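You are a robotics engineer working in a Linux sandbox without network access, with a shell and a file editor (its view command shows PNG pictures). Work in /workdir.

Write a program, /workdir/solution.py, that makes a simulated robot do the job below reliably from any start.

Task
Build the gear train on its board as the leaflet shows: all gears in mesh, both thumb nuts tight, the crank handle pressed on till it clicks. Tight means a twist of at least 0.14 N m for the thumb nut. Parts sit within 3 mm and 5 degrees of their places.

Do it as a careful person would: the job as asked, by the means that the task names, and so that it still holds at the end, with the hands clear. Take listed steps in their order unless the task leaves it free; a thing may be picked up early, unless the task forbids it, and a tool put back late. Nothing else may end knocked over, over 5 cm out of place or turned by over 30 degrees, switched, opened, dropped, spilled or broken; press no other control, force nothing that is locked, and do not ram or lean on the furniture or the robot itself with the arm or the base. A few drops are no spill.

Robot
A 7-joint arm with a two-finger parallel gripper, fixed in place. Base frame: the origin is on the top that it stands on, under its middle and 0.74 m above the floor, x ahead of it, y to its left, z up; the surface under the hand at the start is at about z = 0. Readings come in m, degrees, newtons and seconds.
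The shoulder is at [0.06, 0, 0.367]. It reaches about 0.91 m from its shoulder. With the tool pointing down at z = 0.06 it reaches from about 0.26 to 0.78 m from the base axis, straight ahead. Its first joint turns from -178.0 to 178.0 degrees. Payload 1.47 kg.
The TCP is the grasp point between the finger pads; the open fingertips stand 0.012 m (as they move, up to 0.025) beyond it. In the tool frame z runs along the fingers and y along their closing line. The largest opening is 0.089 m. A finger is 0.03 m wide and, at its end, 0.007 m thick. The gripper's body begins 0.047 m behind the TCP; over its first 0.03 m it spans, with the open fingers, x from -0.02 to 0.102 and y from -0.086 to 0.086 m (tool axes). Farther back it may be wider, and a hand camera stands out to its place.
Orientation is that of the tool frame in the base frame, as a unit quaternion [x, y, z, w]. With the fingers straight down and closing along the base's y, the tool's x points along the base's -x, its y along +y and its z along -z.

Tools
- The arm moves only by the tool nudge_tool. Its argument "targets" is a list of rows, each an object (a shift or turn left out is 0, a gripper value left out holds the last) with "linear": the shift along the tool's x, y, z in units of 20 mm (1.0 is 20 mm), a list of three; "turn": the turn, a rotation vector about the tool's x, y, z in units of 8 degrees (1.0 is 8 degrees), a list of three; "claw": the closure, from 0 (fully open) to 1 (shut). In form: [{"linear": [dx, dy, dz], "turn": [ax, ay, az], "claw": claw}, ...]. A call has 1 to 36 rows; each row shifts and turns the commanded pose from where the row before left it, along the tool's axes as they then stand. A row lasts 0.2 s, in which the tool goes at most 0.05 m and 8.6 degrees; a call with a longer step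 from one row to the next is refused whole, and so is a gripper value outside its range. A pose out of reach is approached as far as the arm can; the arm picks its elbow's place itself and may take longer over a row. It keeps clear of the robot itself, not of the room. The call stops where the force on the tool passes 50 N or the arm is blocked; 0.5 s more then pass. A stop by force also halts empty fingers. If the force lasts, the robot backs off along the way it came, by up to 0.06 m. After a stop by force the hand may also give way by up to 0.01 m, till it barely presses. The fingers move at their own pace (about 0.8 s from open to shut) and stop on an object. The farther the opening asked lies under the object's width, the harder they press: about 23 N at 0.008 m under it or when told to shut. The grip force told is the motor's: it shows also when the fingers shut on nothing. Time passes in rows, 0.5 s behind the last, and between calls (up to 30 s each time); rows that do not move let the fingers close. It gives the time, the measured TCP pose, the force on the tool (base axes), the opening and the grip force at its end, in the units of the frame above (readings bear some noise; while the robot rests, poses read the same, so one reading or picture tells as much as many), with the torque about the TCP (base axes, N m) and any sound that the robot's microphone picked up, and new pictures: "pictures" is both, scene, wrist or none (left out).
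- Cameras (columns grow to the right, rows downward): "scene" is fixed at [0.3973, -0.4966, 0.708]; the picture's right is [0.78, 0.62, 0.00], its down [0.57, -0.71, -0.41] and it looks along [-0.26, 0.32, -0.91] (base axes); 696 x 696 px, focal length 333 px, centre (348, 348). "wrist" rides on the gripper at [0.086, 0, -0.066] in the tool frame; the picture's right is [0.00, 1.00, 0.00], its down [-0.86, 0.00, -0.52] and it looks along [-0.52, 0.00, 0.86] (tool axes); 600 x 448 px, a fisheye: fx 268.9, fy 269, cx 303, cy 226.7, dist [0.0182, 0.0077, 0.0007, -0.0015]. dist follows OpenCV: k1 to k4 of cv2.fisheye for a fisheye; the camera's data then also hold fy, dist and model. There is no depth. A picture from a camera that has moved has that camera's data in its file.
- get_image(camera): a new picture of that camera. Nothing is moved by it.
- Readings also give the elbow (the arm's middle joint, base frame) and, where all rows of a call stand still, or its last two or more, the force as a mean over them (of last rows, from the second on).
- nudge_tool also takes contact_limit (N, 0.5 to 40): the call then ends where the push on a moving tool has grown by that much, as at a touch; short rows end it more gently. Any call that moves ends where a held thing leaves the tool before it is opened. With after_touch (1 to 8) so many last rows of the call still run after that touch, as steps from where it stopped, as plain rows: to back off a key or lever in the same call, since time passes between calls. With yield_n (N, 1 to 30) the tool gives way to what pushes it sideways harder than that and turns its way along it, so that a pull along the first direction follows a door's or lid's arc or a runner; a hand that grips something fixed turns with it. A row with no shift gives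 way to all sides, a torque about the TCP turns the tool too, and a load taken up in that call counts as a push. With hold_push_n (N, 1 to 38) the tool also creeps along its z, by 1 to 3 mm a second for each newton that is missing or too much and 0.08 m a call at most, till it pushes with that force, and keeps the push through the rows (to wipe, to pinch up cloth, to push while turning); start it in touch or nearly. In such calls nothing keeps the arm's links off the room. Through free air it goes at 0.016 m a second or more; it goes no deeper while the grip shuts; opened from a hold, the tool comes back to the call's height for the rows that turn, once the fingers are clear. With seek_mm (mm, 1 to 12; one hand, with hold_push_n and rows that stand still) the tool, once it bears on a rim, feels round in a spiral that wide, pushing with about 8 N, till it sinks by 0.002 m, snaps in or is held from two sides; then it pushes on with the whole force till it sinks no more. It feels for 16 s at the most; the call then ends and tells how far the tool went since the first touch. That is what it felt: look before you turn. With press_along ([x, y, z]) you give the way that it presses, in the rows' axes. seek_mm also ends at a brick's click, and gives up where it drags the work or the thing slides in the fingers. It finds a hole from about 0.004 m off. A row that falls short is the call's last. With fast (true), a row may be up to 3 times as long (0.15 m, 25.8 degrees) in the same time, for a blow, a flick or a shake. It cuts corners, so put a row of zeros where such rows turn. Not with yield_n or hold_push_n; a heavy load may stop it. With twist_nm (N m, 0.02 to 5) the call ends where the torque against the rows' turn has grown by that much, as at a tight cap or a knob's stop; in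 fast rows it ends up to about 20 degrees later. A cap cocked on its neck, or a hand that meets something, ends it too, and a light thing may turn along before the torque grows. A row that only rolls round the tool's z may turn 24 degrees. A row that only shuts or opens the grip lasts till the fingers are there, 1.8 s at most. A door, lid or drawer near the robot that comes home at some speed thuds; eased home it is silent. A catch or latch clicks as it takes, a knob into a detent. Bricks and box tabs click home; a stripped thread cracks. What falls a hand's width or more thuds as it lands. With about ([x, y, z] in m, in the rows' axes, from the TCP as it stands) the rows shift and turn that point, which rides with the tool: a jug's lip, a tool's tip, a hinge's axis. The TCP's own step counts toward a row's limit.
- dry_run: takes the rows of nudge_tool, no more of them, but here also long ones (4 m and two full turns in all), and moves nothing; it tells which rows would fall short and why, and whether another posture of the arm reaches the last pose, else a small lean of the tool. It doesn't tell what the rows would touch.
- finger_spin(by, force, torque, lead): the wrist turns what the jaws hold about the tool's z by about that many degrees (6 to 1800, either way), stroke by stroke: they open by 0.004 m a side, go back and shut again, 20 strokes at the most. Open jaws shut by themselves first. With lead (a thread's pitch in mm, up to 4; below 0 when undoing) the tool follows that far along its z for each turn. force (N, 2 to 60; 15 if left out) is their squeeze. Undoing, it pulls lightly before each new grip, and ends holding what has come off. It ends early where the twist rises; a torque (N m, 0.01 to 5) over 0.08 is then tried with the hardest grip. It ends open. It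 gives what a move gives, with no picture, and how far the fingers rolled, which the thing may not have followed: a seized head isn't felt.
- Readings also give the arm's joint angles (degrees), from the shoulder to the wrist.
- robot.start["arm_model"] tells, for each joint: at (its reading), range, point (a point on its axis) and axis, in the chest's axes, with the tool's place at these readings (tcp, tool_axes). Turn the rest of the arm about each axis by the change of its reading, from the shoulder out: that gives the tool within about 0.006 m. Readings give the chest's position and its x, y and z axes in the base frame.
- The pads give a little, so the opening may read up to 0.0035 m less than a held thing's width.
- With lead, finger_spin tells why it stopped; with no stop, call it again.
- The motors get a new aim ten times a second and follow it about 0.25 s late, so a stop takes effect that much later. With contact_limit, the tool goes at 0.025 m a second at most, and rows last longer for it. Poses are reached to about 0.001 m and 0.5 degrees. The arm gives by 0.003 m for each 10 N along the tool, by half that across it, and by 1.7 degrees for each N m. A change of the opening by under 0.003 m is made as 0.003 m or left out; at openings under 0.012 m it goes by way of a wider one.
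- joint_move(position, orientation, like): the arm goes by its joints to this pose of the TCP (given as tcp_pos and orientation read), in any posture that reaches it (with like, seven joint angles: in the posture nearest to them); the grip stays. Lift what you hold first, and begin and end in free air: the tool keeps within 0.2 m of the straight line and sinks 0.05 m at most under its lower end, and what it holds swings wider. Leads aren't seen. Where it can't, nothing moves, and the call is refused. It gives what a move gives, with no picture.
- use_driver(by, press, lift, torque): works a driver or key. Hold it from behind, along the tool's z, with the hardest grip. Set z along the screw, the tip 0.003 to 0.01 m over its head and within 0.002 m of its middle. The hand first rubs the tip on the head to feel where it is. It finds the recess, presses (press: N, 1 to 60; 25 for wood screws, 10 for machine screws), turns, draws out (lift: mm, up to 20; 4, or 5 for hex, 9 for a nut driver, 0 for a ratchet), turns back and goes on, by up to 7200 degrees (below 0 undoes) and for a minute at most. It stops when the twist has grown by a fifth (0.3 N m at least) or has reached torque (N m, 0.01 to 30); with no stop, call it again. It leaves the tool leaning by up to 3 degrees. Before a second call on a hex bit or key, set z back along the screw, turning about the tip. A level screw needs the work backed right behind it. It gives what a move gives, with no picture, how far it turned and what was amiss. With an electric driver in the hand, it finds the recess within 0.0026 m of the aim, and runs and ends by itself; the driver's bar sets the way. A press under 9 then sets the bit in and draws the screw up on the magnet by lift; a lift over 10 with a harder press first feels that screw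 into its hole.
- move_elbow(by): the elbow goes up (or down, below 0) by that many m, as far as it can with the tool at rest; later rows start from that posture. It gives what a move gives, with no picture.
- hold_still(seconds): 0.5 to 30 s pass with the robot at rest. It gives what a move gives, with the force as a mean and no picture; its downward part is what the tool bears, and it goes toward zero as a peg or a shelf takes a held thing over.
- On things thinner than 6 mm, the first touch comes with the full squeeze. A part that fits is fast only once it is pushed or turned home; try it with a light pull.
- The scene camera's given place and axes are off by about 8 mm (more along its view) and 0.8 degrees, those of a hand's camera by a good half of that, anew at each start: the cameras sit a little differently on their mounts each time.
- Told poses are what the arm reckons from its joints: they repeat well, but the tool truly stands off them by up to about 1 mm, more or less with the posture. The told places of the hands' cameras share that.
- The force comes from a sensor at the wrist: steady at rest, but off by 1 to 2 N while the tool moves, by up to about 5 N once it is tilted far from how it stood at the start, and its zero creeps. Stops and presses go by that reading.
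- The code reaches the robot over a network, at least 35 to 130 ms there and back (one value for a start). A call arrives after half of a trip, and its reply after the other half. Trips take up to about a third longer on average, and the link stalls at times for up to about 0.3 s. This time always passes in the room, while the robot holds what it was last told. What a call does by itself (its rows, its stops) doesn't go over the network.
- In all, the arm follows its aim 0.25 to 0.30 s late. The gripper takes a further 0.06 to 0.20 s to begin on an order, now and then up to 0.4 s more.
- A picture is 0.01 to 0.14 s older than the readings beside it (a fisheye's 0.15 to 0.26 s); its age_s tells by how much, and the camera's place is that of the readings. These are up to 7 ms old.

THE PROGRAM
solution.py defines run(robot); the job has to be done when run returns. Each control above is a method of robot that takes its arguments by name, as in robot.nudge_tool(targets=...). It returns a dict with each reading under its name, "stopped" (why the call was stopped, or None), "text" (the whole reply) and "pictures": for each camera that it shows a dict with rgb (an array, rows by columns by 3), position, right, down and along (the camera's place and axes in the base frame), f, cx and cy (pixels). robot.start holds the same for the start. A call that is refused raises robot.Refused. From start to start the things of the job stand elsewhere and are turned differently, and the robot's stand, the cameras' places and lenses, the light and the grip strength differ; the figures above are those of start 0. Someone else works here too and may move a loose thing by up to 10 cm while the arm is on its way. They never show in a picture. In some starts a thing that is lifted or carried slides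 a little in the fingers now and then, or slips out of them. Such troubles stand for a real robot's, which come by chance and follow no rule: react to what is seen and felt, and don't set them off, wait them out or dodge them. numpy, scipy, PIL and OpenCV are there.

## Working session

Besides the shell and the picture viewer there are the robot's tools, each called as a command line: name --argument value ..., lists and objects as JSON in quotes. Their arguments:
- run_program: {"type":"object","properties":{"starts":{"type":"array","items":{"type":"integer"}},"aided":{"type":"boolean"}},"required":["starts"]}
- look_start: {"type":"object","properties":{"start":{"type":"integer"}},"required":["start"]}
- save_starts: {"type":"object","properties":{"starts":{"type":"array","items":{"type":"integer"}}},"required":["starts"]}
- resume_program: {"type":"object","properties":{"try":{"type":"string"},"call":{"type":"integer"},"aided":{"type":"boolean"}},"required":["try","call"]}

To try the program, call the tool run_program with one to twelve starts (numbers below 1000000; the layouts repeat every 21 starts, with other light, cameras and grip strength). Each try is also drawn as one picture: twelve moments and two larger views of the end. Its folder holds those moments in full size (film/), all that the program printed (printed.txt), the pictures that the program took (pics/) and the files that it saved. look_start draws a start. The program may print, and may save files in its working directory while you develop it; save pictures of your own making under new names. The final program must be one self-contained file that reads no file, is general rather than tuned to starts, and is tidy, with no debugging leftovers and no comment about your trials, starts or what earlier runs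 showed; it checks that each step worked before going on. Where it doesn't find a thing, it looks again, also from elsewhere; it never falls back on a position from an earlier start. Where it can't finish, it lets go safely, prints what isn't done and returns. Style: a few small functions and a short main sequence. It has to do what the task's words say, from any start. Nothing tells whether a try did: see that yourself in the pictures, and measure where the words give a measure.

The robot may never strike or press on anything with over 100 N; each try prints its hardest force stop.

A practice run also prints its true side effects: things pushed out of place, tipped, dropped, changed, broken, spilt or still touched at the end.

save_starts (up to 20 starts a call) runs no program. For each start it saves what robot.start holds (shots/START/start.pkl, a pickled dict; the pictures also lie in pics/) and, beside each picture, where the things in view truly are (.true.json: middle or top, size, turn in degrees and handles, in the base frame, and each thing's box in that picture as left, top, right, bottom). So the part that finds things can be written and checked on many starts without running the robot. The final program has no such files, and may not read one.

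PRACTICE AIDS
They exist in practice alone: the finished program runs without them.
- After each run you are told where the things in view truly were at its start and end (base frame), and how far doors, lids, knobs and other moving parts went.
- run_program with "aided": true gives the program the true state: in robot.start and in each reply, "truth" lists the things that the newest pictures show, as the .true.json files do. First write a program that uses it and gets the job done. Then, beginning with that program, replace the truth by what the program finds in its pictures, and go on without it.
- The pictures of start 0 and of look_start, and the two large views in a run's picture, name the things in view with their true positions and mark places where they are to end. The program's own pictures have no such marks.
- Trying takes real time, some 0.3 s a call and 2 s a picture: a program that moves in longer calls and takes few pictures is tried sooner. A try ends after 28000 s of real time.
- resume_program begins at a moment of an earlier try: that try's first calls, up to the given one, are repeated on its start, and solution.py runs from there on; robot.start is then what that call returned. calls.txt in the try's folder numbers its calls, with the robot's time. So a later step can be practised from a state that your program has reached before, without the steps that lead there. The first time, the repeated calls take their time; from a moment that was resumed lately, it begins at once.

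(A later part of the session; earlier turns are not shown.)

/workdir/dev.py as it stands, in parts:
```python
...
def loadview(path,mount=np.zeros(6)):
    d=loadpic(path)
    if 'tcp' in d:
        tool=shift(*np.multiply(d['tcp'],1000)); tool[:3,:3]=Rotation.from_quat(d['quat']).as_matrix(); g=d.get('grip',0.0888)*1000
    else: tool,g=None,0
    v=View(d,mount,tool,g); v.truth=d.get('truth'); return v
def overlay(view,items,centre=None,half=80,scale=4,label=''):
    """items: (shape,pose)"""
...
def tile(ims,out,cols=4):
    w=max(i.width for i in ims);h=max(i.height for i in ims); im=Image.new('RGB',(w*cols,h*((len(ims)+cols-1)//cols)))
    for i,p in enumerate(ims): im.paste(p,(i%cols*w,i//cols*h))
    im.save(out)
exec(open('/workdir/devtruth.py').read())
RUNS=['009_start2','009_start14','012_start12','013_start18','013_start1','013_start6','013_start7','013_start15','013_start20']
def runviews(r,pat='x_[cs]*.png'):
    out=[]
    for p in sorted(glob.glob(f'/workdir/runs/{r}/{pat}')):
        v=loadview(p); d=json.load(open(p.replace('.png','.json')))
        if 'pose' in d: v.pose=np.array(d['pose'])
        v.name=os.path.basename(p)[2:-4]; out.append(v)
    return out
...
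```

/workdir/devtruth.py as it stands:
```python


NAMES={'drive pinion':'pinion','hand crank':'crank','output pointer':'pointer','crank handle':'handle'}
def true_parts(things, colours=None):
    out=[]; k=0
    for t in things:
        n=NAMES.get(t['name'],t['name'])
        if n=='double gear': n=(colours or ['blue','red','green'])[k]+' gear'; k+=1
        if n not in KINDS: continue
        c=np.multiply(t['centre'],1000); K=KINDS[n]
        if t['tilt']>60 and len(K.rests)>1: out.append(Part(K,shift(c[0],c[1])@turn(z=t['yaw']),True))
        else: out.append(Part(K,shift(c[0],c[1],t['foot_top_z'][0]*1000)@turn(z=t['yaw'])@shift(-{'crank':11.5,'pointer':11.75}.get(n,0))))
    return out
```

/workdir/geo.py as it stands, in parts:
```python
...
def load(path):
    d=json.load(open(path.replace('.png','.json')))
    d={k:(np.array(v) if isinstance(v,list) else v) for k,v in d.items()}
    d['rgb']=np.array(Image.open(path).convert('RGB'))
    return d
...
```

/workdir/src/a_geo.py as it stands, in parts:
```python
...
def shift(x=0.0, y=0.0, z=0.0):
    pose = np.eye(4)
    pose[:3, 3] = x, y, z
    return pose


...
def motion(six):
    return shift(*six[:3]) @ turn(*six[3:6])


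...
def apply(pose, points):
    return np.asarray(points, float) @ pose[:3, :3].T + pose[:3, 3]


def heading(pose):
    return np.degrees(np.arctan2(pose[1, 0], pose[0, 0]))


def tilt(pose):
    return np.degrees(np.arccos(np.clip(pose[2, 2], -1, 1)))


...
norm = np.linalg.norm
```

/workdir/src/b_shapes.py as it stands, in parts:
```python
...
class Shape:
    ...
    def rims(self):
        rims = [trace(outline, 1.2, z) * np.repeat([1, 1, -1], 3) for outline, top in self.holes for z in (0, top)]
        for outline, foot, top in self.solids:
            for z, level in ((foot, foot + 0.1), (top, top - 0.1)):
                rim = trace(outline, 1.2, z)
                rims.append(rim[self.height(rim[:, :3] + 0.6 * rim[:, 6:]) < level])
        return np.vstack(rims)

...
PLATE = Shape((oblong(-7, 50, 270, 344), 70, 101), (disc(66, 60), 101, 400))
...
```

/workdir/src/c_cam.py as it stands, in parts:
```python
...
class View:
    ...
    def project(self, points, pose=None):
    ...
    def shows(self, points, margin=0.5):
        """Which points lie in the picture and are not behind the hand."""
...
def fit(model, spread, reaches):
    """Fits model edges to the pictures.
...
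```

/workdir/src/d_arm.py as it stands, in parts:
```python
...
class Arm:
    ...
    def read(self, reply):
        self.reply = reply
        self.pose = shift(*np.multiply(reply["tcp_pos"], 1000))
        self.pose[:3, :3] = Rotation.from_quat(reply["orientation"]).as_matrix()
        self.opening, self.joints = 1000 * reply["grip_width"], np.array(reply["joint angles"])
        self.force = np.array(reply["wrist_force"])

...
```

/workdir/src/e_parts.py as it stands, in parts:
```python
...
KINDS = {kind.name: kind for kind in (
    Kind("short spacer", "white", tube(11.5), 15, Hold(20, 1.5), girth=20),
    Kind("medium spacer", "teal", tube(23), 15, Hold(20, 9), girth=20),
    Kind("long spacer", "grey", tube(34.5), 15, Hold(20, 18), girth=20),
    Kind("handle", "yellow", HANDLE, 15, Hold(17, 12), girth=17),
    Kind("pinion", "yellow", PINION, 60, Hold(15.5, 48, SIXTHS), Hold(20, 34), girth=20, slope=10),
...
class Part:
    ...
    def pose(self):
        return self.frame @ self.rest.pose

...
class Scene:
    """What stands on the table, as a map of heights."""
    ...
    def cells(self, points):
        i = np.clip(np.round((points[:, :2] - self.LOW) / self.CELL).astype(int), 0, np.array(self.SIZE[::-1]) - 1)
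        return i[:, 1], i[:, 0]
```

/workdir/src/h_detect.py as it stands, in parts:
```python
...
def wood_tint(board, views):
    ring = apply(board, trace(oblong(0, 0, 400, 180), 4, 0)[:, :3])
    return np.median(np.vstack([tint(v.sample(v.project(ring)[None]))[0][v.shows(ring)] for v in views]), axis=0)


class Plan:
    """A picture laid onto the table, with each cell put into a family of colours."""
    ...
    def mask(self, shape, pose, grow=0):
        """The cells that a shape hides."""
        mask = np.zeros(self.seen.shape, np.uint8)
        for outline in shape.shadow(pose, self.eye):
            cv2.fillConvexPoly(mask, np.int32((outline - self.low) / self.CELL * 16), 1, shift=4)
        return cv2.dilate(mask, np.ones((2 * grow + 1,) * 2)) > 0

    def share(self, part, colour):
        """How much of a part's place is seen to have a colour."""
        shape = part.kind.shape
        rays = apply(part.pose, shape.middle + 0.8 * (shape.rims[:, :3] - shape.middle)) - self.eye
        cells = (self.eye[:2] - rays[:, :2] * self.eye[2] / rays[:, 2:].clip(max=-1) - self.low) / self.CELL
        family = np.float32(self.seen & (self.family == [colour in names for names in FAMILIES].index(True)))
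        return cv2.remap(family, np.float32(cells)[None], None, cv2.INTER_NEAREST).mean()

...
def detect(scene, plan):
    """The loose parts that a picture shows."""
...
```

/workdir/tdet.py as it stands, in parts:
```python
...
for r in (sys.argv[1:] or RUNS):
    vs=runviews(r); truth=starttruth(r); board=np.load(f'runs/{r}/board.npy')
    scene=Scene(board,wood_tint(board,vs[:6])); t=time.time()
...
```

```bash
cd /workdir; cat > lg.sh <<'EOF'
#!/bin/bash
# lg.sh run [from-pattern] [to-pattern]: compact log
sed -E 's/ e \[[^]]*\] \[[^]]*\]//; s/ T \[[^]]*\]//; s/\| mean force: \[[^]]*\]( \/)?//; s/ +/ /g; s/\[ /[/g; s/ \]/]/g' runs/$1/log.txt | awk '/^ -> /{printf " %s",$2; next}{printf "\n%s",$0}' | sed -n "/${2:-.}/,/${3:-\$^}/p" | cut -c1-${W:-190}
EOF
chmod +x lg.sh; ./lg.sh 014_start2 | grep -v "board 0" | head -150
```

```text
spot 0.92571783 [260. -305.] -89.99999999999999
spot 0.9099714 [260. -300.] -89.99999999999999
calibrate 0.86 [-1.52 1.75 -3.33 0.15 0.13 -0.05 -0.69 -0.12 0. 0. 0. -0.08] [259.88 -299.31] -90.08143448511116
STEP short spacer 2 0 t 112.3
 located short spacer 0 score 0.78 share 0.85 [279.9 -584.46 5.71] 0.0 x_024_near
 grasp cost 2 (0, -21, 20)
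 gripped t 126.1 p [279.7 -585.1 27.2] F [0.5, -0.1, 0.3] w 19.9 21.4 q [-37, 68, -45, 81, 55, 54, -8] 
 in hand [0.52 0.55 0.59 0.44 0.53 0.3 0.3] [-2.4 0.01 3.22] [-0.17 3.11 -0.03] x_025_held
 in hand [0.67 0.7 0.62 0.67 0.57 0.61 0.16] [-1.61 0.04 1.25] [0.18 -5.57 -0.09] x_026_held
 lowered, left 0.9 t 139.4 p [261.5 -303.4 103.3] F [0.4, 0.4, 2.1] w 19.9 21.8 q [13, 23, -61, 149, 50, 26, -33] | 
 lowered, left 49.9 t 140.7 p [261.7 -303.3 102.8] F [0.4, 0.0, 0.5] w 19.9 22.8 q [12, 23, -61, 149, 50, 26, -33] | stopped in row 3: the force on the tool changed by as much as was asked; 
 lowered, left 47.6 t 142.6 p [261.1 -302.5 100.5] F [0.4, 0.0, 0.7] w 19.9 21.8 q [11, 23, -59, 149, 50, 25, -36] | stopped in row 3: the force on the tool changed by as much as was asked; 
 lowered, left 47.2 t 144.5 p [260.9 -303. 100.1] F [0.4, 0.2, 0.2] w 19.9 21.7 q [12, 24, -60, 149, 51, 26, -30] | stopped in row 3: the force on the tool changed by as much as was asked; t
 lowered, left 46.7 t 146.5 p [261.1 -303. 99.6] F [0.8, 0.1, 0.5] w 19.9 22.0 q [10, 22, -58, 149, 50, 24, -39] | stopped in row 2: the force on the tool changed by as much as was asked; th
 lowered, left 46.4 t 148.7 p [260.6 -303. 99.3] F [0.4, 0.1, 0.9] w 19.9 21.9 q [12, 24, -60, 149, 51, 25, -28] | stopped in row 2: the force on the tool changed by as much as was asked; th
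 inspected short spacer share 0.36 [0.53 -0.07 -5.15] yaw 119.99999999999999 x_027_seat
STEP medium spacer 3 0 t 157.0
 located medium spacer 0 score 0.64 share 0.83 [262.31 -496.2 11.46] 0.0 x_028_near
 grasp cost 2 (0, -22, 20)
 gripped t 180.4 p [262.7 -496.9 34.9] F [0.3, -0.1, 0.4] w 19.9 21.8 q [-25, 56, -46, 106, 58, 44, -14] 
 in hand [0.49 0.62 0.64 0.63 0.64 0.45 0.39] [-2.29 -0.11 3.41] [0.35 1.98 -0.] x_029_held
 in hand [0.72 0.65 0.65 0.61 0.67 0.55 0.44] [0.06 -0.29 0.45] [0.04 -0.25 0.] x_030_held
 lowered, left 1.7 t 193.0 p [261.8 -357. 123.9] F [0.8, 0.0, 0.6] w 19.9 22.2 q [5, 29, -62, 138, 43, 38, -31] | stopped in row 7: the force on the tool changed by as much as was asked; the
 in hand [0.71 0.62 0.61 0.63 0.6 0.58 0.48] [-0.55 0.1 -0.15] [-0.01 -0.1 -0.07] x_031_held
 lowered, left 1.8 t 201.6 p [261.7 -356. 123.9] F [0.2, 0.0, 2.0] w 19.9 21.5 q [5, 28, -62, 138, 42, 38, -31] | 
 felt t 211.0 p [260.2 -353.2 72.8] F [0.3, -0.2, 0.1] w 19.9 21.9 q [-5, 34, -49, 137, 53, 32, -38] the tool went since the first touch: [-0.0012, 0.0029, -0.051]
 lowered, left 0.6 t 213.8 p [259.9 -353.5 60.2] F [0.4, 0.2, 0.3] w 19.9 22.5 q [-8, 36, -47, 136, 55, 31, -40] | 
 inspected medium spacer share 0.69 [-0.11 0.14 -1.95] yaw 119.99999999999999 x_032_seat
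STEP long spacer 4 0 t 220.9
 located long spacer 0 score 0.76 share 0.60 [433.06 -382.09 17.22] 0.0 x_033_near
 grasp cost 2 (0, -14, 20)
 gripped t 234.3 p [433.7 -382.2 43.3] F [0.6, -0.2, 0.1] w 19.9 22.0 q [-6, 52, -42, 108, 52, 41, -19] 
 in hand [0.53 0.6 0.57 0.62 0.37 0.31 0.4] [-1.89 -0.72 2.42] [0.87 -0.4 -0.41] x_034_held
 in hand [0.65 0.54 0.55 0.54 0.54 0.38 0.37] [0.09 0.18 0.06] [0.11 0.6 -0.02] x_035_held
 lowered, left -0.0 t 247.1 p [260.2 -405.3 116.3] F [0.1, 0.7, 0.0] w 19.9 22.0 q [-7, 34, -55, 130, 45, 39, -34] | 
 lowered, left 0.1 t 253.1 p [260.1 -405.3 66.9] F [-2.3, -0.2, 1.3] w 19.9 21.5 q [-14, 40, -46, 128, 52, 34, -39] | 
 inspected long spacer share 0.35 [0.27 -0.61 0.23] yaw 89.99999999999999 x_036_seat
STEP pinion 0 0 t 260.6
 located pinion 0 score 0.78 share 0.63 [372.43 -165.66 29.] 30.74573362798796 x_037_near
 grasp cost 3 (0, -1, 15.5)
 gripped t 274.1 p [372.7 -165.9 73.2] F [0.3, -0.1, 0.1] w 15.6 22.1 q [18, 21, -38, 149, 44, 19, -31] 
 in hand [0.65 0.58 0.35 0.33 0.29 0.24 0.15] [-0.29 0.55 -0.22] [-0.53 -0.55 -0.42] x_038_held
 lowered, left 0.7 t 283.6 p [259.2 -194.2 144.2] F [0.3, 0.4, -0.3] w 15.6 21.9 q [7, -24, -61, 166, -40, 32, 14] | 
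 lowered, left 0.3 t 289.7 p [259.6 -194.3 94.3] F [-2.5, -0.9, 0.3] w 15.6 21.3 q [50, -4, -100, 167, -17, 12, -2] | 
 inspected pinion share 0.63 [-0.32 0. -0.25] yaw 120.92081341630198 x_039_seat
STEP blue gear 1 0 t 296.1
 located blue gear 0 score 0.77 share 0.72 [488.32 80.25 11.] 15.112837978208056 x_040_near
 grasp cost 4 (0, -10, 33.3)
 gripped t 310.8 p [488.6 80.9 36.6] F [0.6, 0.3, 0.7] w 33.6 22.3 q [47, 37, -31, 130, 48, 25, -24] 
 in hand [0.53 0.47 0.48 0.38 0.46 0.33 0.17] [0.31 -0.21 0.27] [0.11 0.59 0.1] x_041_held
 lowered, left 1.3 t 321.9 p [259.6 -247.3 121.7] F [2.0, -2.2, 0.3] w 33.6 22.3 q [44, 10, -90, 158, 26, 24, -6] | 
 lowered, left -0.5 t 329.9 p [259.7 -247.3 57.4] F [2.3, -3.8, 1.1] w 33.6 21.8 q [-2, 22, -38, 154, 56, 16, -29] | 
 inspected blue gear share 0.69 [0.03 0.28 -0.12] yaw 41.277021831026616 x_042_seat
STEP red gear 2 0 t 337.5
 located red gear 0 score 0.66 share 0.60 [200.68 -57.5 10.96] 20.883169693531702 x_043_near
 grasp cost 18 (15, 28, 33.3)
 gripped t 351.6 p [201.5 -56.9 38.7] F [0.6, -0.1, 0.1] w 33.6 21.6 q [19, 13, -25, 176, 18, 8, -30] 
 in hand [0.48 0.43 0.42 0.41 0.43 0.29 0.21] [-0.19 -0.11 0.54] [-0.31 0.27 -0.09] x_044_held
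 lowered, left 2.8 t 361.3 p [258.2 -298. 112.5] F [0.9, -0.9, 1.1] w 33.6 22.1 q [61, -28, -121, 137, -28, 48, 30] | stopped in row 1: the force on the tool changed by as much as was asked;
 in hand [0.37 0.45 0.45 0.46 0.35 0.46 0.15] [-3.01 -0.11 -2.25] [0.3 -8.22 -0.1] x_045_held
 in hand [0.52 0.45 0.45 0.41 0.45 0.4 0.12] [-0.16 0.07 -0.5] [0.05 0.12 -0.1] x_046_held
 lowered, left 0.8 t 372.7 p [259.1 -298.4 107.2] F [0.6, 0.1, -0.4] w 33.6 22.3 q [60, -23, -121, 144, -33, 36, 35] | 
 lowered, left 0.3 t 378.7 p [259.1 -298.3 68.7] F [0.7, -0.5, -0.2] w 33.6 21.9 q [68, -30, -132, 142, -43, 32, 42] | 
 inspected red gear share 0.69 [0.11 0.32 0.25] yaw 37.35403491170723 x_047_seat
STEP green gear 3 0 t 386.3
 unwind [41.1 -22.4 -100.6 147.6 -44.4 39.8 -22.2] True
 located green gear 0 score 0.77 share 0.71 [269.29 83.16 11.03] 39.277732692132695 x_048_near
 grasp cost 6 (0, 3, 33.3)
 gripped t 407.1 p [268.9 82.7 36.] F [0.5, -0.3, 0.1] w 33.6 21.9 q [36, 19, -26, 171, -45, -11, 32] 
 in hand [0.53 0.47 0.47 0.47 0.47 0.42 0.15] [-0.59 -0.17 0.35] [-0.22 0.83 0.24] x_049_held
 lowered, left -0.5 t 419.6 p [259.7 -353. 119.3] F [0.2, 0.0, -0.6] w 33.6 21.8 q [-40, 13, -19, 142, 9, 27, -1] | 
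 lowered, left -0.1 t 425.3 p [260. -352.8 80.2] F [0.3, -0.3, 1.0] w 33.6 22.0 q [-43, 20, -16, 141, 15, 21, -5] | 
 inspected green gear share 0.66 [0.17 0.1 0.02] yaw 39.1601472391975 x_050_seat
STEP output gear 4 0 t 432.6
 located output gear 0 score 0.74 share 0.74 [337.42 -40.59 11.92] 44.710685039488155 x_051_near
 grasp cost 2 (0, -7, 15.5)
 gripped t 446.4 p [337.2 -41. 37.9] F [0.3, -0.4, 0.3] w 15.6 21.9 q [-10, 18, -3, 164, -20, -1, 22] 
 in hand [0.61 0.54 0.54 0.44 0.53 0.24 0.14] [0.38 -0.14 0.99] [0.28 0.43 0.49] x_052_held
 lowered, left 0.4 t 457.5 p [260. -404.8 109.9] F [0.9, -2.3, 0.0] w 15.6 21.5 q [-59, 20, -4, 132, 2, 29, 22] | 
 lowered, left -0.4 t 461.7 p [259.9 -404.7 94.1] F [0.9, -3.0, 0.2] w 15.6 22.6 q [-59, 23, -4, 132, 2, 26, 22] | 
 inspected output gear share 0.74 [0.06 0.08 -0.4] yaw 62.7831511432557 x_053_seat
STEP medium spacer 1 0 t 469.8
 unwind [102.7 -22.1 9.3 167.1 6.6 29.7 -4.3] False
TROUBLE no medium spacer was found
 t 560.1 p [540.1 -601.2 173.3] F [0.6, -0.1, -0.3] w 88.8 0.0 q [-62, 57, 14, 66, -2, 35, -25] 
STEP medium spacer 1 1 t 560.1
 located medium spacer 0 score 0.66 share 0.69 [150.15 -304.22 11.44] 0.0 x_078_near
 grasp cost 1 (0, -2, 20)
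 gripped t 592.6 p [150.2 -304.6 33.8] F [0.5, -0.1, -0.2] w 19.9 22.1 q [-71, 21, -1, 157, 7, 2, -4] 
 in hand [0.51 0.65 0.63 0.67 0.66 0.41 0.37] [-2.37 -0.54 2.21] [0.24 -1.78 -0.05] x_079_held
 in hand [0.73 0.65 0.68 0.67 0.65 0.49 0.65] [-0.03 0.14 0.25] [0.06 0.4 0.01] x_080_held
 lowered, left 1.5 t 605.4 p [260.5 -246.8 121.4] F [-1.6, 1.5, 4.2] w 19.9 21.5 q [-52, -1, 1, 161, -2, 19, -4] | 
 in hand [0.74 0.67 0.67 0.68 0.66 0.52 0.65] [0.05 -0.12 0.2] [0.06 0.43 -0.] x_081_held
 lowered, left 2.4 t 614.3 p [261.3 -248.6 122.5] F [0.7, -0.1, 0.3] w 19.9 22.0 q [-51, -1, 0, 160, -1, 20, -5] | stopped in row 7: the force on the tool changed by as much as was asked; th
 felt t 623.5 p [259.7 -247.6 76.6] F [0.5, 0.2, 0.2] w 19.9 21.6 q [-51, 10, 0, 159, -1, 10, -5] the tool went since the first touch: [-0.0016, 0.0012, -0.0459] / stopped in row 3: it sank 
 lowered, left -2.9 t 624.3 p [259.8 -247.7 76.6] F [0.5, 0.3, 0.6] w 19.9 21.6 q [-51, 10, 0, 159, -1, 10, -5] 
 inspected medium spacer share 0.72 [-0.19 -0.21 -0.86] yaw 119.99999999999999 x_082_seat
STEP short spacer 2 0 t 631.4
 located short spacer 0 score 0.78 share 0.75 [232.57 -658.69 5.7] 0.0 x_083_near
 grasp cost 1 (0, 0, 20)
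 gripped t 645.1 p [232.6 -658.4 26.4] F [0.5, -0.1, 0.1] w 19.9 21.5 q [-70, 68, -10, 61, 12, 52, -5] 
 in hand [0.5 0.53 0.53 0.43 0.29 0.23 0.23] [-2.61 -0.36 3.37] [0.05 -2.42 0.03] x_084_held
 in hand [0.52 0.56 0.6 0.4 0.49 0.11 0.27] [0.11 0.02 0.35] [-0.08 3.77 -0.08] x_085_held
 lowered, left 1.9 t 659.1 p [260.7 -302.8 102.5] F [0.5, 0.0, 0.3] w 19.9 22.4 q [-45, 10, -11, 150, 6, 22, 14] | stopped in row 7: the force on the tool changed by as much as was asked; th
 in hand [0.64 0.6 0.41 0.58 0.25 0.29 0.28] [-0.31 -0. -0.23] [0.06 -0.39 -0.06] x_086_held
 lowered, left 2.3 t 667.3 p [261.1 -303.3 102.7] F [0.3, 0.3, 0.5] w 19.9 22.2 q [-44, 10, -11, 150, 6, 22, 14] | stopped in row 8: the force on the tool changed by as much as was asked; th
 felt t 674.8 p [259.8 -299.8 81.1] F [0.2, 0.5, 1.0] w 19.9 22.2 q [-45, 14, -10, 150, 9, 17, 12] the tool went since the first touch: [-0.0012, 0.0036, -0.0213] / stopped in row 3: it sank
 lowered, left -3.3 t 675.6 p [259.8 -299.8 81.1] F [0.3, 0.5, 0.5] w 19.9 21.5 q [-45, 14, -10, 150, 9, 17, 12] 
 inspected short spacer share 0.67 [0.65 -0.4 0.42] yaw 89.99999999999999 x_087_seat
STEP bridge bar 2 0 t 683.1
 located bridge bar 0 score 0.60 share 0.83 [119.12 -490.2 4.59] 83.49400716087418 x_088_near
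 grasp cost 4 (0, -13, 22)
 gripped t 696.3 p [119.2 -489.5 26.5] F [0.4, -0.1, 0.0] w 22.1 21.5 q [-61, 41, -20, 120, 32, 24, -9] 
 in hand [0.8 0.74 0.74 0.74 0.31 0.75 0.3] [-0.02 0.08 0.41] [0.11 -0.24 -0.15] x_089_held
 lowered, left 3.7 t 706.3 p [259.8 -299.2 114.3] F [0.1, 0.4, 0.7] w 22.1 21.8 q [-25, 8, -29, 152, 9, 21, 28] | stopped in row 8: the force on the tool changed by as much as was asked; the
 in hand [0.83 0.75 0.75 0.75 0.37 0.74 0.26] [-0.12 -0.13 0.1] [0.07 -0.21 0.01] x_090_held
 lowered, left -0.5 t 715.3 p [259.8 -298.9 110.2] F [0.6, -0.2, 0.0] w 22.1 21.2 q [-25, 9, -29, 152, 10, 20, 28] | 
 lowered, left 9.8 t 717.1 p [260.2 -298.5 103.] F [0.2, 0.6, -0.2] w 22.1 22.2 q [-26, 10, -27, 152, 12, 19, 26] | stopped in row 6: the force on the tool changed by as much as was asked; t
 inspected bridge bar share 0.80 [-0.03 0.1 -0.05] yaw 179.81893726743402 x_091_seat
STEP thumb nut 1 0 t 725.0
 located thumb nut 0 score 0.75 share 0.93 [399.03 -257.89 6.99] 26.011054449380282 x_092_near
 grasp cost 2 (0, 3, 25.5)
 gripped t 737.2 p [399.5 -257.6 28.2] F [0.7, 0.0, 0.5] w 26.0 21.6 q [-25, 32, -9, 135, 20, 14, -19] 
 in hand [0.92 0.87 0.35 0.87 0.31 0.87 0.32] [-0.58 -0.59 0.76] [-0. 0.16 -0.22] x_093_held
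 lowered, left 0.2 t 746.5 p [260.3 -246.7 115.5] F [0.4, 0.0, -0.1] w 26.0 22.3 q [-24, 0, -27, 160, 1, 19, -22] | 
 spun t 809.2 p [259.5 -247.1 111.3] F [0.1, -0.1, 0.1] w 39.1 0.0 q [-21, 2, -30, 161, 2, 18, 147] fingers rolled: 1070.0 / strokes: 7
 spun t 869.2 p [259.4 -247. 108.1] F [0.3, -0.2, -0.2] w 39.1 0.0 q [-16, 3, -34, 160, 4, 18, 157] fingers rolled: 910.0 / strokes: 6
 spun t 904.2 p [260. -247.2 107.] F [0.5, -0.3, -0.3] w 39.1 0.0 q [-20, 3, -30, 160, 4, 18, 84] fingers rolled: 311.0 / strokes: 4 / stopped: the twist at the wrist rose to the torque aske
 inspected thumb nut share 0.83 [-0.18 -0.17 -0.27] yaw 132.93560646353464 x_094_seat
STEP thumb nut 3 0 t 913.1
 located thumb nut 0 score 0.76 share 0.91 [557.73 -587.25 6.99] 39.781645097345134 x_095_near
 grasp cost 150 None
 grasp cost 69 (25, 45, 27)
 gripped t 927.3 p [555.2 -587.3 31.3] F [0.4, -0.3, -0.4] w 28.1 22.2 q [-48, 82, -15, 40, 45, 48, -72] 
 in hand [0.84 0.77 0.78 0.76 0.76 0.54 0.73] [-0.25 -0.05 0.22] [-0.05 -0.56 -0.1] x_096_held
 lowered, left -0.2 t 938.5 p [397. -337.4 31.1] F [0.3, 0.1, -0.3] w 28.1 21.7 q [-13, 40, -23, 124, 131, 11, -113] | 
 located thumb nut 0 score 0.73 share 0.91 [399.58 -339.05 6.97] 1.708056266732395 x_097_near
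 grasp cost 4 (0, -13, 25.5)
 gripped t 954.0 p [399.6 -338.6 27.6] F [0.7, -0.3, 0.1] w 26.0 21.7 q [-11, 43, -31, 121, 47, 28, -19] 
 in hand [0.81 0.86 0.28 0.85 0.33 0.82 0.31] [-1.44 -0.53 2.03] [-0.21 -0.11 0.52] x_098_held
 lowered, left -0.2 t 963.3 p [260.4 -353.1 115.8] F [0.0, -0.2, -0.1] w 26.0 21.7 q [-13, 18, -44, 142, 29, 28, -52] | 
 spun t 1026.3 p [259.5 -352.4 112.6] F [0.3, -0.4, -0.6] w 39.1 0.1 q [10, 36, -66, 139, 56, 39, 160] fingers rolled: 1130.0 / strokes: 7
 spun t 1086.3 p [259.6 -352.6 110.7] F [0.4, 0.0, -0.5] w 39.1 0.2 q [9, 34, -64, 139, 53, 38, 162] fingers rolled: 900.0 / strokes: 6
 spun t 1121.2 p [259.4 -352.4 110.3] F [0.4, -0.7, -0.7] w 39.1 0.0 q [-1, 26, -55, 140, 41, 31, 109] fingers rolled: 311.0 / strokes: 4 / stopped: the twist at the wrist rose to the torque
 inspected thumb nut share 0.79 [-0.18 -0.24 -0.06] yaw 130.47591927692773 x_099_seat
STEP crank 0 0 t 1131.9
 inspected pinion share 0.64 [0.16 -0.18 0.21] yaw 121.95998621450276 x_100_seat
 located crank 0 score 0.81 share 0.70 [185.3 -579.79 10.4] 152.69549155308374 x_101_near
 grasp cost 8 (0, 50, 25)
 gripped t 1151.5 p [195.8 -586.2 27.1] F [0.4, -0.3, -0.7] w 24.4 21.6 q [-64, 53, -14, 92, 19, 37, -61] 
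```

```bash
cd /workdir; cat > ov.py <<'EOF'
# ov.py run n1 n2 ... : overlays of kept pictures
exec(open('/workdir/dev.py').read())
def kept(run,n):
    p=glob.glob(f'/workdir/runs/{run}/x_{int(n):03d}_*.png')[0]
    v=loadview(p); d=json.load(open(p[:-3]+'json')); v.pose=np.array(d['pose']); v.name=os.path.basename(p)[2:-4]
    w=d.get('what'); v.what=w and [KINDS[w[0]]]+[np.array(x) for x in w[1:]]
    return v
if __name__=='__main__':
    ims=[]
    for n in sys.argv[2:]:
        v=kept(sys.argv[1],n)
        if not v.what: ims.append(Image.fromarray(v.lens['rgb']).resize((400,300))); continue
        sh=v.what[0].shape; c=v.project(apply(v.what[1],sh.middle))
        half=int(max(40,1.25*np.abs(v.project(apply(v.what[1],sh.rims[:,:3]))-c).max())); sc=max(1,round(180/half))
        ims.append(overlay(v,[],c,half,sc,v.name).resize((360,360)))
        for p in v.what[1:]: ims.append(overlay(v,[(sh,p)],c,half,sc,v.name).resize((360,360)))
    tile(ims,'/workdir/v/a.png',int(os.environ.get('C',3)))
EOF
python ov.py 014_start2 25 29 34
```

```text
(no output)
```

View /workdir/v/a.png

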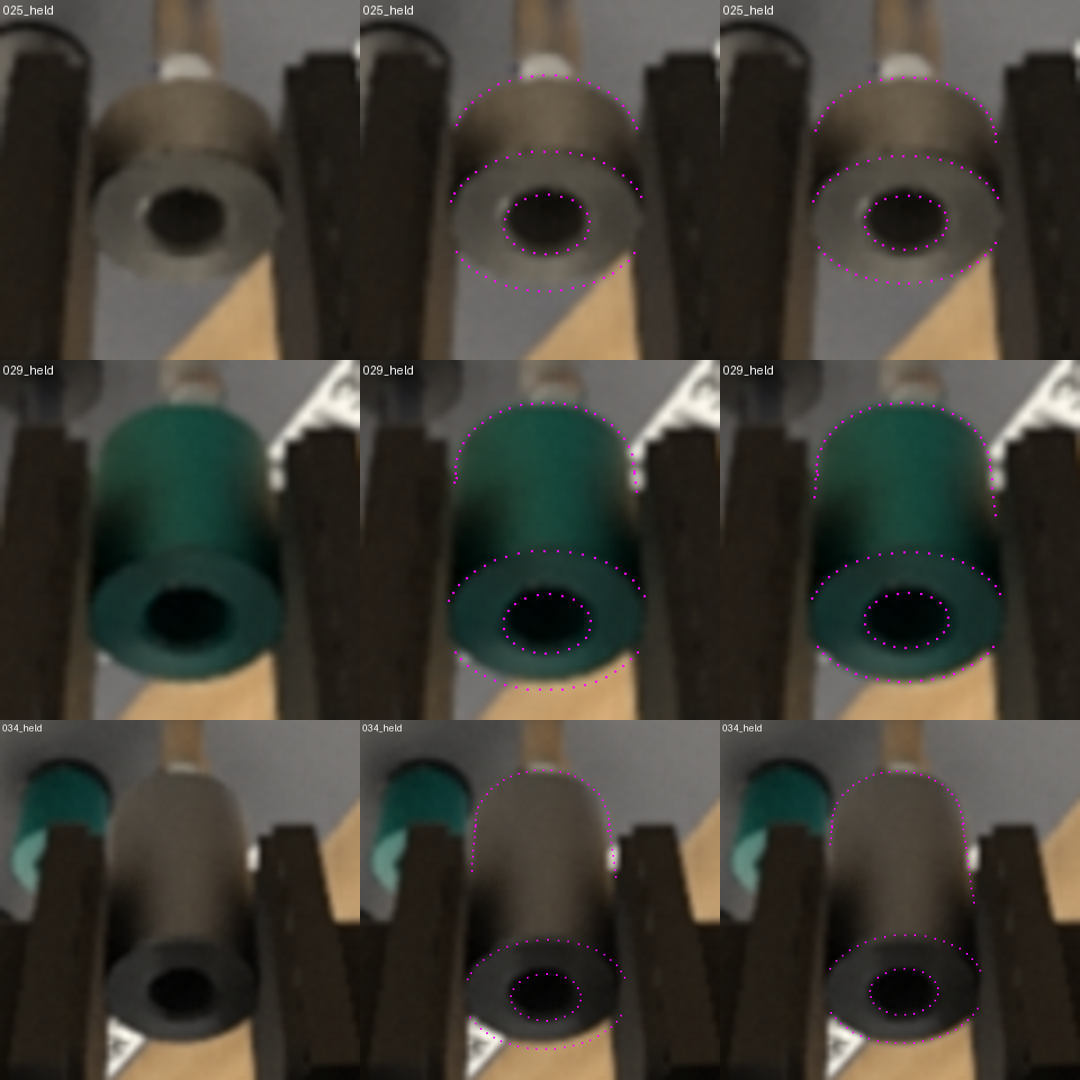

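View /workdir/runs/014_start2/film.png

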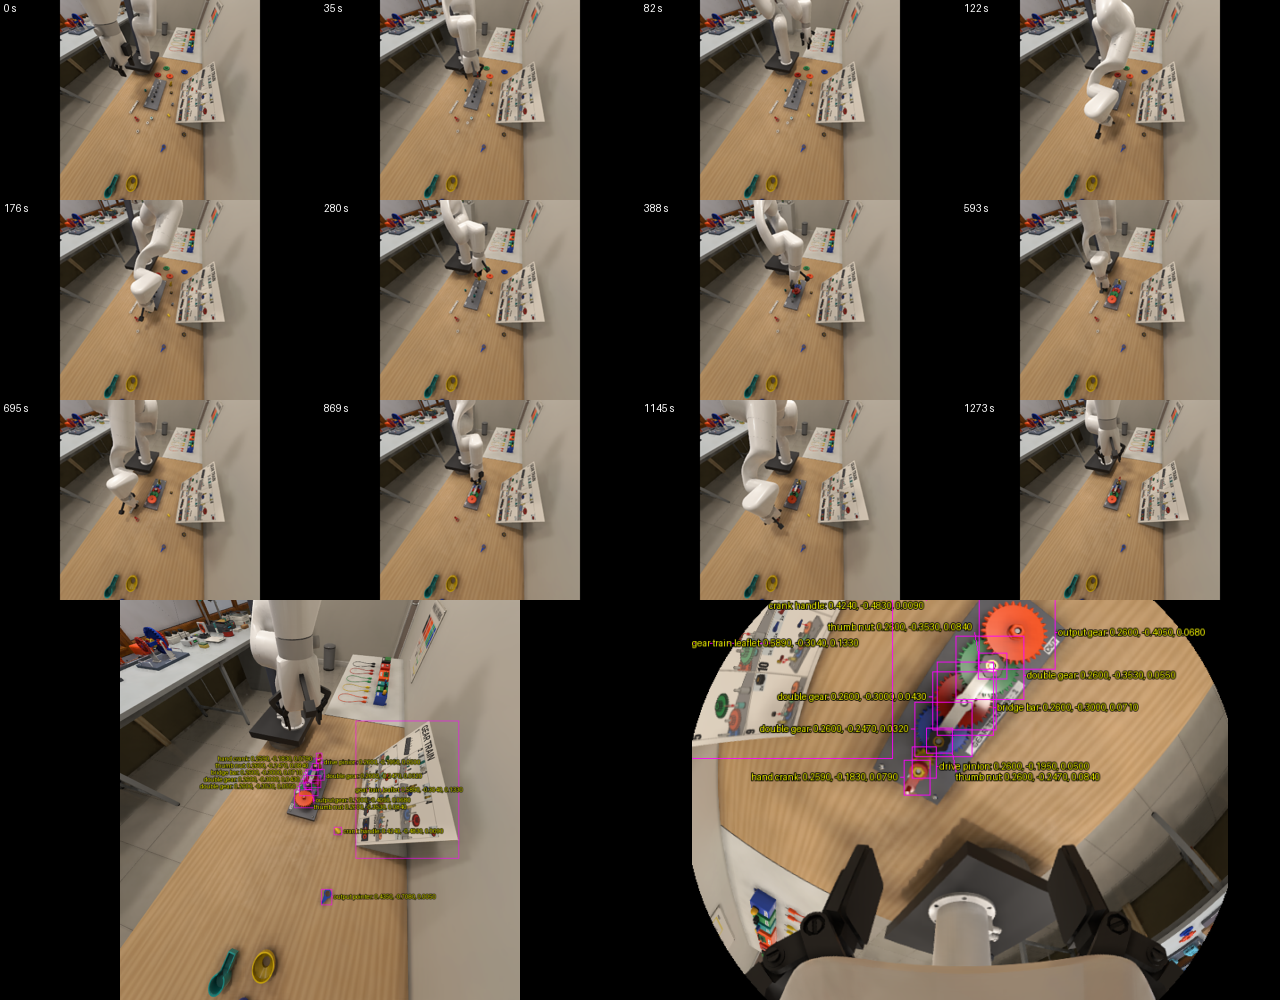

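```bash
cd /workdir; cat > t.py <<'EOF'
exec(open('ov.py').read().replace("__main__","x"))
fs=sorted(glob.glob('runs/014_start2/film/*.png')); im=[np.array(Image.open(f).convert('L')).astype(np.float32) for f in fs]
h,w=im[0].shape; print(h,w)
sl=(slice(int(.42*h),int(.58*h)),slice(int(.68*w),int(.82*w)))
for f,i in zip(fs,im): print(os.path.basename(f),np.round(cv2.phaseCorrelate(im[0][sl],i[sl])[0],1),end='; ')
print()
for f in sorted(glob.glob('runs/014_start2/state_*.pkl')):
    s=pickle.load(open(f,'rb')); print(s['t'],[(p[1][:2,3].round().tolist(),round(float(p[3]),2)) for p in s['loose'] if p[0]=='medium spacer'])
EOF
python t.py; ls runs/014_start2 | grep 'x_0[5-7].*png' | tr '\n' ' '; ./lg.sh 014_start2 "STEP crank" | tail -32
```

```text
400 640
00_0s.png [0. 0.]; 01_35s.png [ 0.1 -0.1]; 02_82s.png [ 0. -0.]; 03_122s.png [ 0.1 -0.1]; 04_176s.png [ 0.1 -0.1]; 05_280s.png [ 0. -0.]; 06_388s.png [ 0. -0.]; 07_593s.png [ 0. -0.]; 08_695s.png [ 0. -0.]; 09_869s.png [ 0.  -0.1]; 10_1145s.png [ 0.4 -1.2]; 11_1273s.png [ 1.  -1.3]; 
112.3 [([296.0, -544.0], 0.63)]
157.0 [([298.0, -546.0], 0.71)]
220.9 []
260.6 []
296.1 []
337.5 []
386.3 []
432.6 []
469.8 []
560.1 []
631.4 []
683.1 []
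725.0 []
913.1 []
1131.9 []
1172.6 []
1186.8 []
1206.5 []
1226.3 []
1246.3 []
x_050_seat.png x_051_near.png x_052_held.png x_053_seat.png x_054_s.png x_055_s.png x_056_s.png x_057_s.png x_058_s.png x_059_s.png x_060_s.png x_061_s.png x_062_s.png x_063_s.png x_064_s.png x_065_s.png x_066_s.png x_067_s.png x_068_s.png x_069_s.png x_070_s.png x_071_s.png x_072_s.png x_073_s.png x_074_s.png x_075_s.png x_076_s.png x_077_s.png x_078_near.png x_079_held.png  inspected crank share 0.65 [-0.08 0.01 0.22] yaw -179.6640026472667 x_110_seat
 located handle 1 score 0.75 share 0.58 [423.33 -482.31 8.48] 142.44580140965707 x_111_near x_112_hole
 hole 0 0.74853486
 grasp cost 150 None
 grasp cost 150 None
 grasp cost 150 None
 grasp cost 150 None
TROUBLE the handle cannot be grasped where it is
 t 1226.3 p [402.7 -475.1 99.] F [0.7, -0.3, -0.7] w 88.8 0.1 q [-21, 44, -39, 111, 82, 38, 80] 
STEP handle 0 3 t 1226.3
 board 0.64 [-0.39 -0.16 0.35]
 inspected crank share 0.65 [-0.14 0.16 0.37] yaw -179.5138713960893 x_113_seat
 located handle 1 score 0.74 share 0.63 [423.35 -482.15 8.48] 142.33709743298536 x_114_near x_115_hole
 hole 0 0.7774388
 grasp cost 150 None
 grasp cost 150 None
 grasp cost 150 None
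 grasp cost 150 None
TROUBLE the handle cannot be grasped where it is
 t 1246.3 p [402.9 -475. 99.1] F [0.8, -0.2, -1.1] w 88.8 0.2 q [-19, 45, -42, 111, 84, 40, 80] 
STEP handle 0 4 t 1246.3
 board 0.63 [-0.49 -0.14 0.32]
 inspected crank share 0.69 [-0.2 0.28 0.21] yaw 179.93368435570832 x_116_seat
 located handle 1 score 0.75 share 0.61 [423.35 -482.3 8.48] 142.61178061740952 x_117_near x_118_hole
 hole 0 0.8800293
 grasp cost 150 None
 grasp cost 150 None
 grasp cost 150 None
 grasp cost 150 None
TROUBLE the handle cannot be grasped where it is
 t 1266.6 p [402.5 -475.5 99.7] F [0.9, -0.1, -0.9] w 88.8 0.1 q [-17, 46, -44, 111, 85, 41, 80] 
Not done: handle
```

```bash
cd /workdir; cat > t.py <<'EOF'
exec(open('ov.py').read().replace("__main__","x"))
b=pickle.load(open('runs/014_start2/state_0112.pkl','rb'))['board']
line=np.vstack([np.linspace(a,c,60) for a,c in (((-210,222,0),(210,222,0)),((210,222,0),(210,382,265)),((-210,222,0),(-210,382,265)),((-210,382,265),(210,382,265)))])
ims=[]
for n in (92,95,96,97,112,24):
    v=kept('014_start2',n); im=Image.fromarray(v.lens['rgb']); d=ImageDraw.Draw(im)
    for u,w in v.project(apply(b,line)): d.ellipse((u-1,w-1,u+1,w+1),fill='magenta')
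    d.text((3,3),f'{v.name} {v.tool[:3,3]} h{heading(v.tool):.0f} t{tilt(v.tool):.0f}',fill='cyan'); ims.append(im)
tile(ims,'v/a.png',3)
EOF
python t.py
```

```text
(no output)
```

View /workdir/v/a.png

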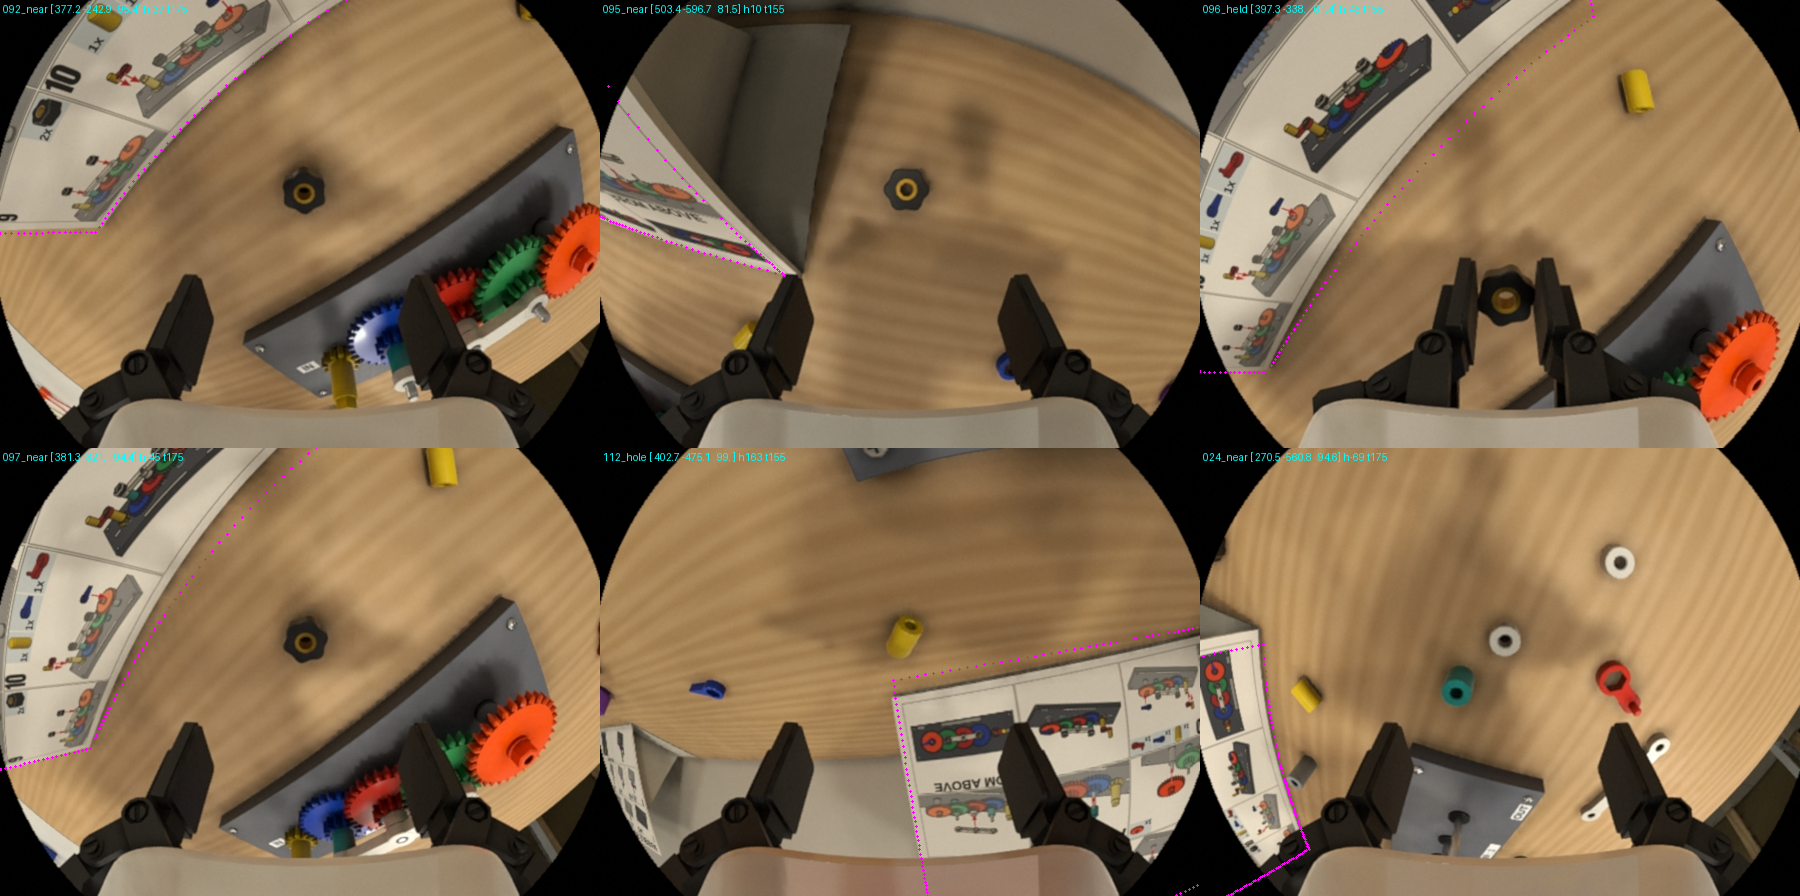

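```bash
cd /workdir; cat > t.py <<'EOF'
exec(open('ov.py').read().replace("__main__","x"))
seen=set()
for f in sorted(glob.glob('shots/*/pics/*.true.json')):
    for t in json.load(open(f))['things']:
        if t['name'] not in NAMES and t['name'] not in KINDS and t['name']!='double gear' and t['name'] not in seen: seen.add(t['name']); print(f[6:9],t['name'],t['centre'],t['size'],t['yaw'],t['tilt'],t['foot_top_z'])
for r in ['013_start6','013_start20','012_start12']:
    b=np.load(f'runs/{r}/board.npy'); vs=runviews(r)
    def mk(a,c,n=50):
        a,c=np.array(a,float),np.array(c,float); p=np.linspace(a,c,n); t=np.tile((c-a)/norm(c-a),(n,1)); return lambda e:(p,t)
    out=[]
    for e,sp in ((mk((-200,222,1),(200,222,1)),[0,5,0,0,0,0]),(mk((-213,226,6),(-213,350,210)),[5,0,0,0,0,0]),(mk((213,226,6),(213,350,210)),[5,0,0,0,0,0])):
        x,sh=fit(lambda x:[(v,v.pose,b@motion(x),e) for v in vs],sp,[10,8,6,4,3,2]); out.append((x[:2].round(1).tolist(),round(sh,2)))
    print(r,out)
def load_state(f):
    s=pickle.load(open(f,'rb')); sc=Scene(s['board'],s['wood']); sc.bare=np.unpackbits(s['bare'])[:sc.bare.size].reshape(sc.SIZE).astype(bool)
    sc.loose=[Part(KINDS[n],f,l,c) for n,f,l,c in s['loose']]; sc.built=[Part(KINDS[n],f) for n,f in s['built']]; return sc
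sc=load_state('runs/014_start2/state_0112.pkl')
P=np.array([151,-305,11.5])
for n in list(range(1,24))+list(range(54,78)):
    v=kept('014_start2',n)
    if v.shows(P[None])[0] and norm(v.pose[:3,3]-P)<400:
        pl=Plan(sc,v); print(n,v.pose[:3,3],'teal %.2f'%pl.share(Part(KINDS['medium spacer'],shift(151,-305)),'teal'),[(p.kind.name,p.lying,round(float(p.score),2)) for p in detect(sc,pl) if norm(p.middle-P)<30], pl.mask(PLATE,np.eye(4),2).mean().round(2))
EOF
python t.py
```

```text
013_start6 [([0.0, 2.0], np.float64(0.66)), ([0.5, 0.0], np.float64(0.36)), ([-0.7, 0.0], np.float64(0.35))]
013_start20 [([0.0, -2.0], np.float64(0.42)), ([30.9, 0.0], np.float64(0.27)), ([0.5, 0.0], np.float64(0.23))]
012_start12 [([0.0, -0.8], np.float64(0.48)), ([-3.2, 0.0], np.float64(0.27)), ([-1.2, 0.0], np.float64(0.08))]
1 [ 173.65 -310.92  259.26] teal 0.00 [('long spacer', 0, 0.72)] 0.0
2 [ 221.84 -382.39  298.76] teal 0.83 [('medium spacer', 0, 0.71)] 0.0
3 [ 309.18 -376.35  239.16] teal 0.84 [('medium spacer', 0, 0.7)] 0.0
4 [ 293.07 -351.47  325.01] teal 0.82 [('medium spacer', 0, 0.7)] 0.0
5 [ 346.94 -298.38  299.36] teal 0.88 [('medium spacer', 0, 0.7)] 0.0
6 [ 298.36 -226.52  259.27] teal 0.91 [('medium spacer', 0, 0.71)] 0.01
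7 [ 278.44 -341.41  259.06] teal 0.82 [('medium spacer', 0, 0.71)] 0.0
8 [ 169.41 -280.67  239.73] teal 0.74 [('long spacer', 0, 0.77), ('medium spacer', 0, 0.65)] 0.08
9 [-102.56 -292.73  239.63] teal 0.97 [('medium spacer', 0, 0.76)] 0.1
10 [  81.3  -571.05  258.97] teal 0.95 [('medium spacer', 0, 0.76)] 0.0
54 [ 248.04 -393.28  269.1 ] teal 0.81 [('medium spacer', 0, 0.73)] 0.0
55 [ 293.95 -210.1   258.66] teal 0.89 [('medium spacer', 0, 0.7)] 0.04
64 [ -53.28 -316.13  240.33] teal 0.93 [('medium spacer', 0, 0.79)] 0.07
65 [  48.9  -490.25  258.87] teal 0.91 [('medium spacer', 0, 0.63)] 0.0
76 [ 352.47 -332.75  258.77] teal 0.74 [] 0.0
77 [ 144.46 -352.04  258.36] teal 0.78 [('long spacer', 0, 0.69), ('medium spacer', 0, 0.79)] 0.0
```

```bash
cd /workdir; cat >> dev.py <<'EOF'
def load_state(f):
    s=pickle.load(open(f,'rb')); sc=Scene(s['board'],s['wood']); sc.bare=np.unpackbits(s['bare'])[:sc.bare.size].reshape(sc.SIZE).astype(bool)
    sc.loose=[Part(KINDS[n],f,l,c) for n,f,l,c in s['loose']]; sc.built=[Part(KINDS[n],f) for n,f in s['built']]; return sc
EOF
cat > t.py <<'EOF'
exec(open('dev.py').read())
ims=[]
for r in RUNS:
    vs=runviews(r); board=np.load(f'runs/{r}/board.npy'); sc=Scene(board,wood_tint(board,vs[:6]))
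    for v in vs:
        pl=Plan(sc,v); sc.bare[sc.cells(pl.points[pl.seen&(pl.family==0)])]=True
    x,y=np.meshgrid(np.arange(-700,800,2.5),np.arange(480,-380,-2.5)); P=apply(board,np.c_[x.ravel(),y.ravel(),0*x.ravel()])
    m=sc.bare[sc.cells(P)].reshape(x.shape)
    xs=np.arange(-300,301); row=np.max([sc.bare[sc.cells(apply(board,np.c_[xs,0*xs+yy,0*xs]))] for yy in (230,234,238)],0)
    ys=np.arange(180,260); col=[ys[sc.bare[sc.cells(apply(board,np.c_[0*ys+xx,ys,0*ys]))]].max(initial=0) for xx in (-180,0,180)]
    print(r,board[:2,3],'left',xs[row&(xs<0)].max(initial=-999),'right',xs[row&(xs>0)].min(initial=999),'foot',col)
    im=Image.fromarray(np.uint8(m*200)).convert('RGB'); d=ImageDraw.Draw(im); d.text((2,2),r,fill='red')
    d.rectangle(((700-215)/2.5,(480-410)/2.5,(700+215)/2.5,(480-217)/2.5),outline='red'); ims.append(im)
tile(ims,'v/a.png',3)
EOF
python t.py
```

```text
009_start2 [ 261.02 -299.58] left -79 right 226 foot [np.int64(219), np.int64(221), np.int64(256)]
009_start14 [ 261.38 -149.36] left -99 right 208 foot [np.int64(255), np.int64(255), np.int64(259)]
012_start12 [ 259.88 -200.2 ] left -151 right 176 foot [np.int64(259), np.int64(221), np.int64(259)]
013_start18 [395.92 -27.93] left -10 right 17 foot [np.int64(200), np.int64(193), np.int64(248)]
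013_start1 [325.24  41.79] left -11 right 209 foot [np.int64(247), np.int64(225), np.int64(224)]
013_start6 [ 259.45 -148.83] left -208 right 209 foot [np.int64(255), np.int64(225), np.int64(225)]
013_start7 [259.81 300.06] left -22 right 9 foot [np.int64(258), np.int64(225), np.int64(229)]
013_start15 [260.27 -98.62] left -106 right 207 foot [np.int64(255), np.int64(254), np.int64(258)]
013_start20 [253.88 112.69] left -16 right 1 foot [np.int64(259), np.int64(259), np.int64(244)]
```

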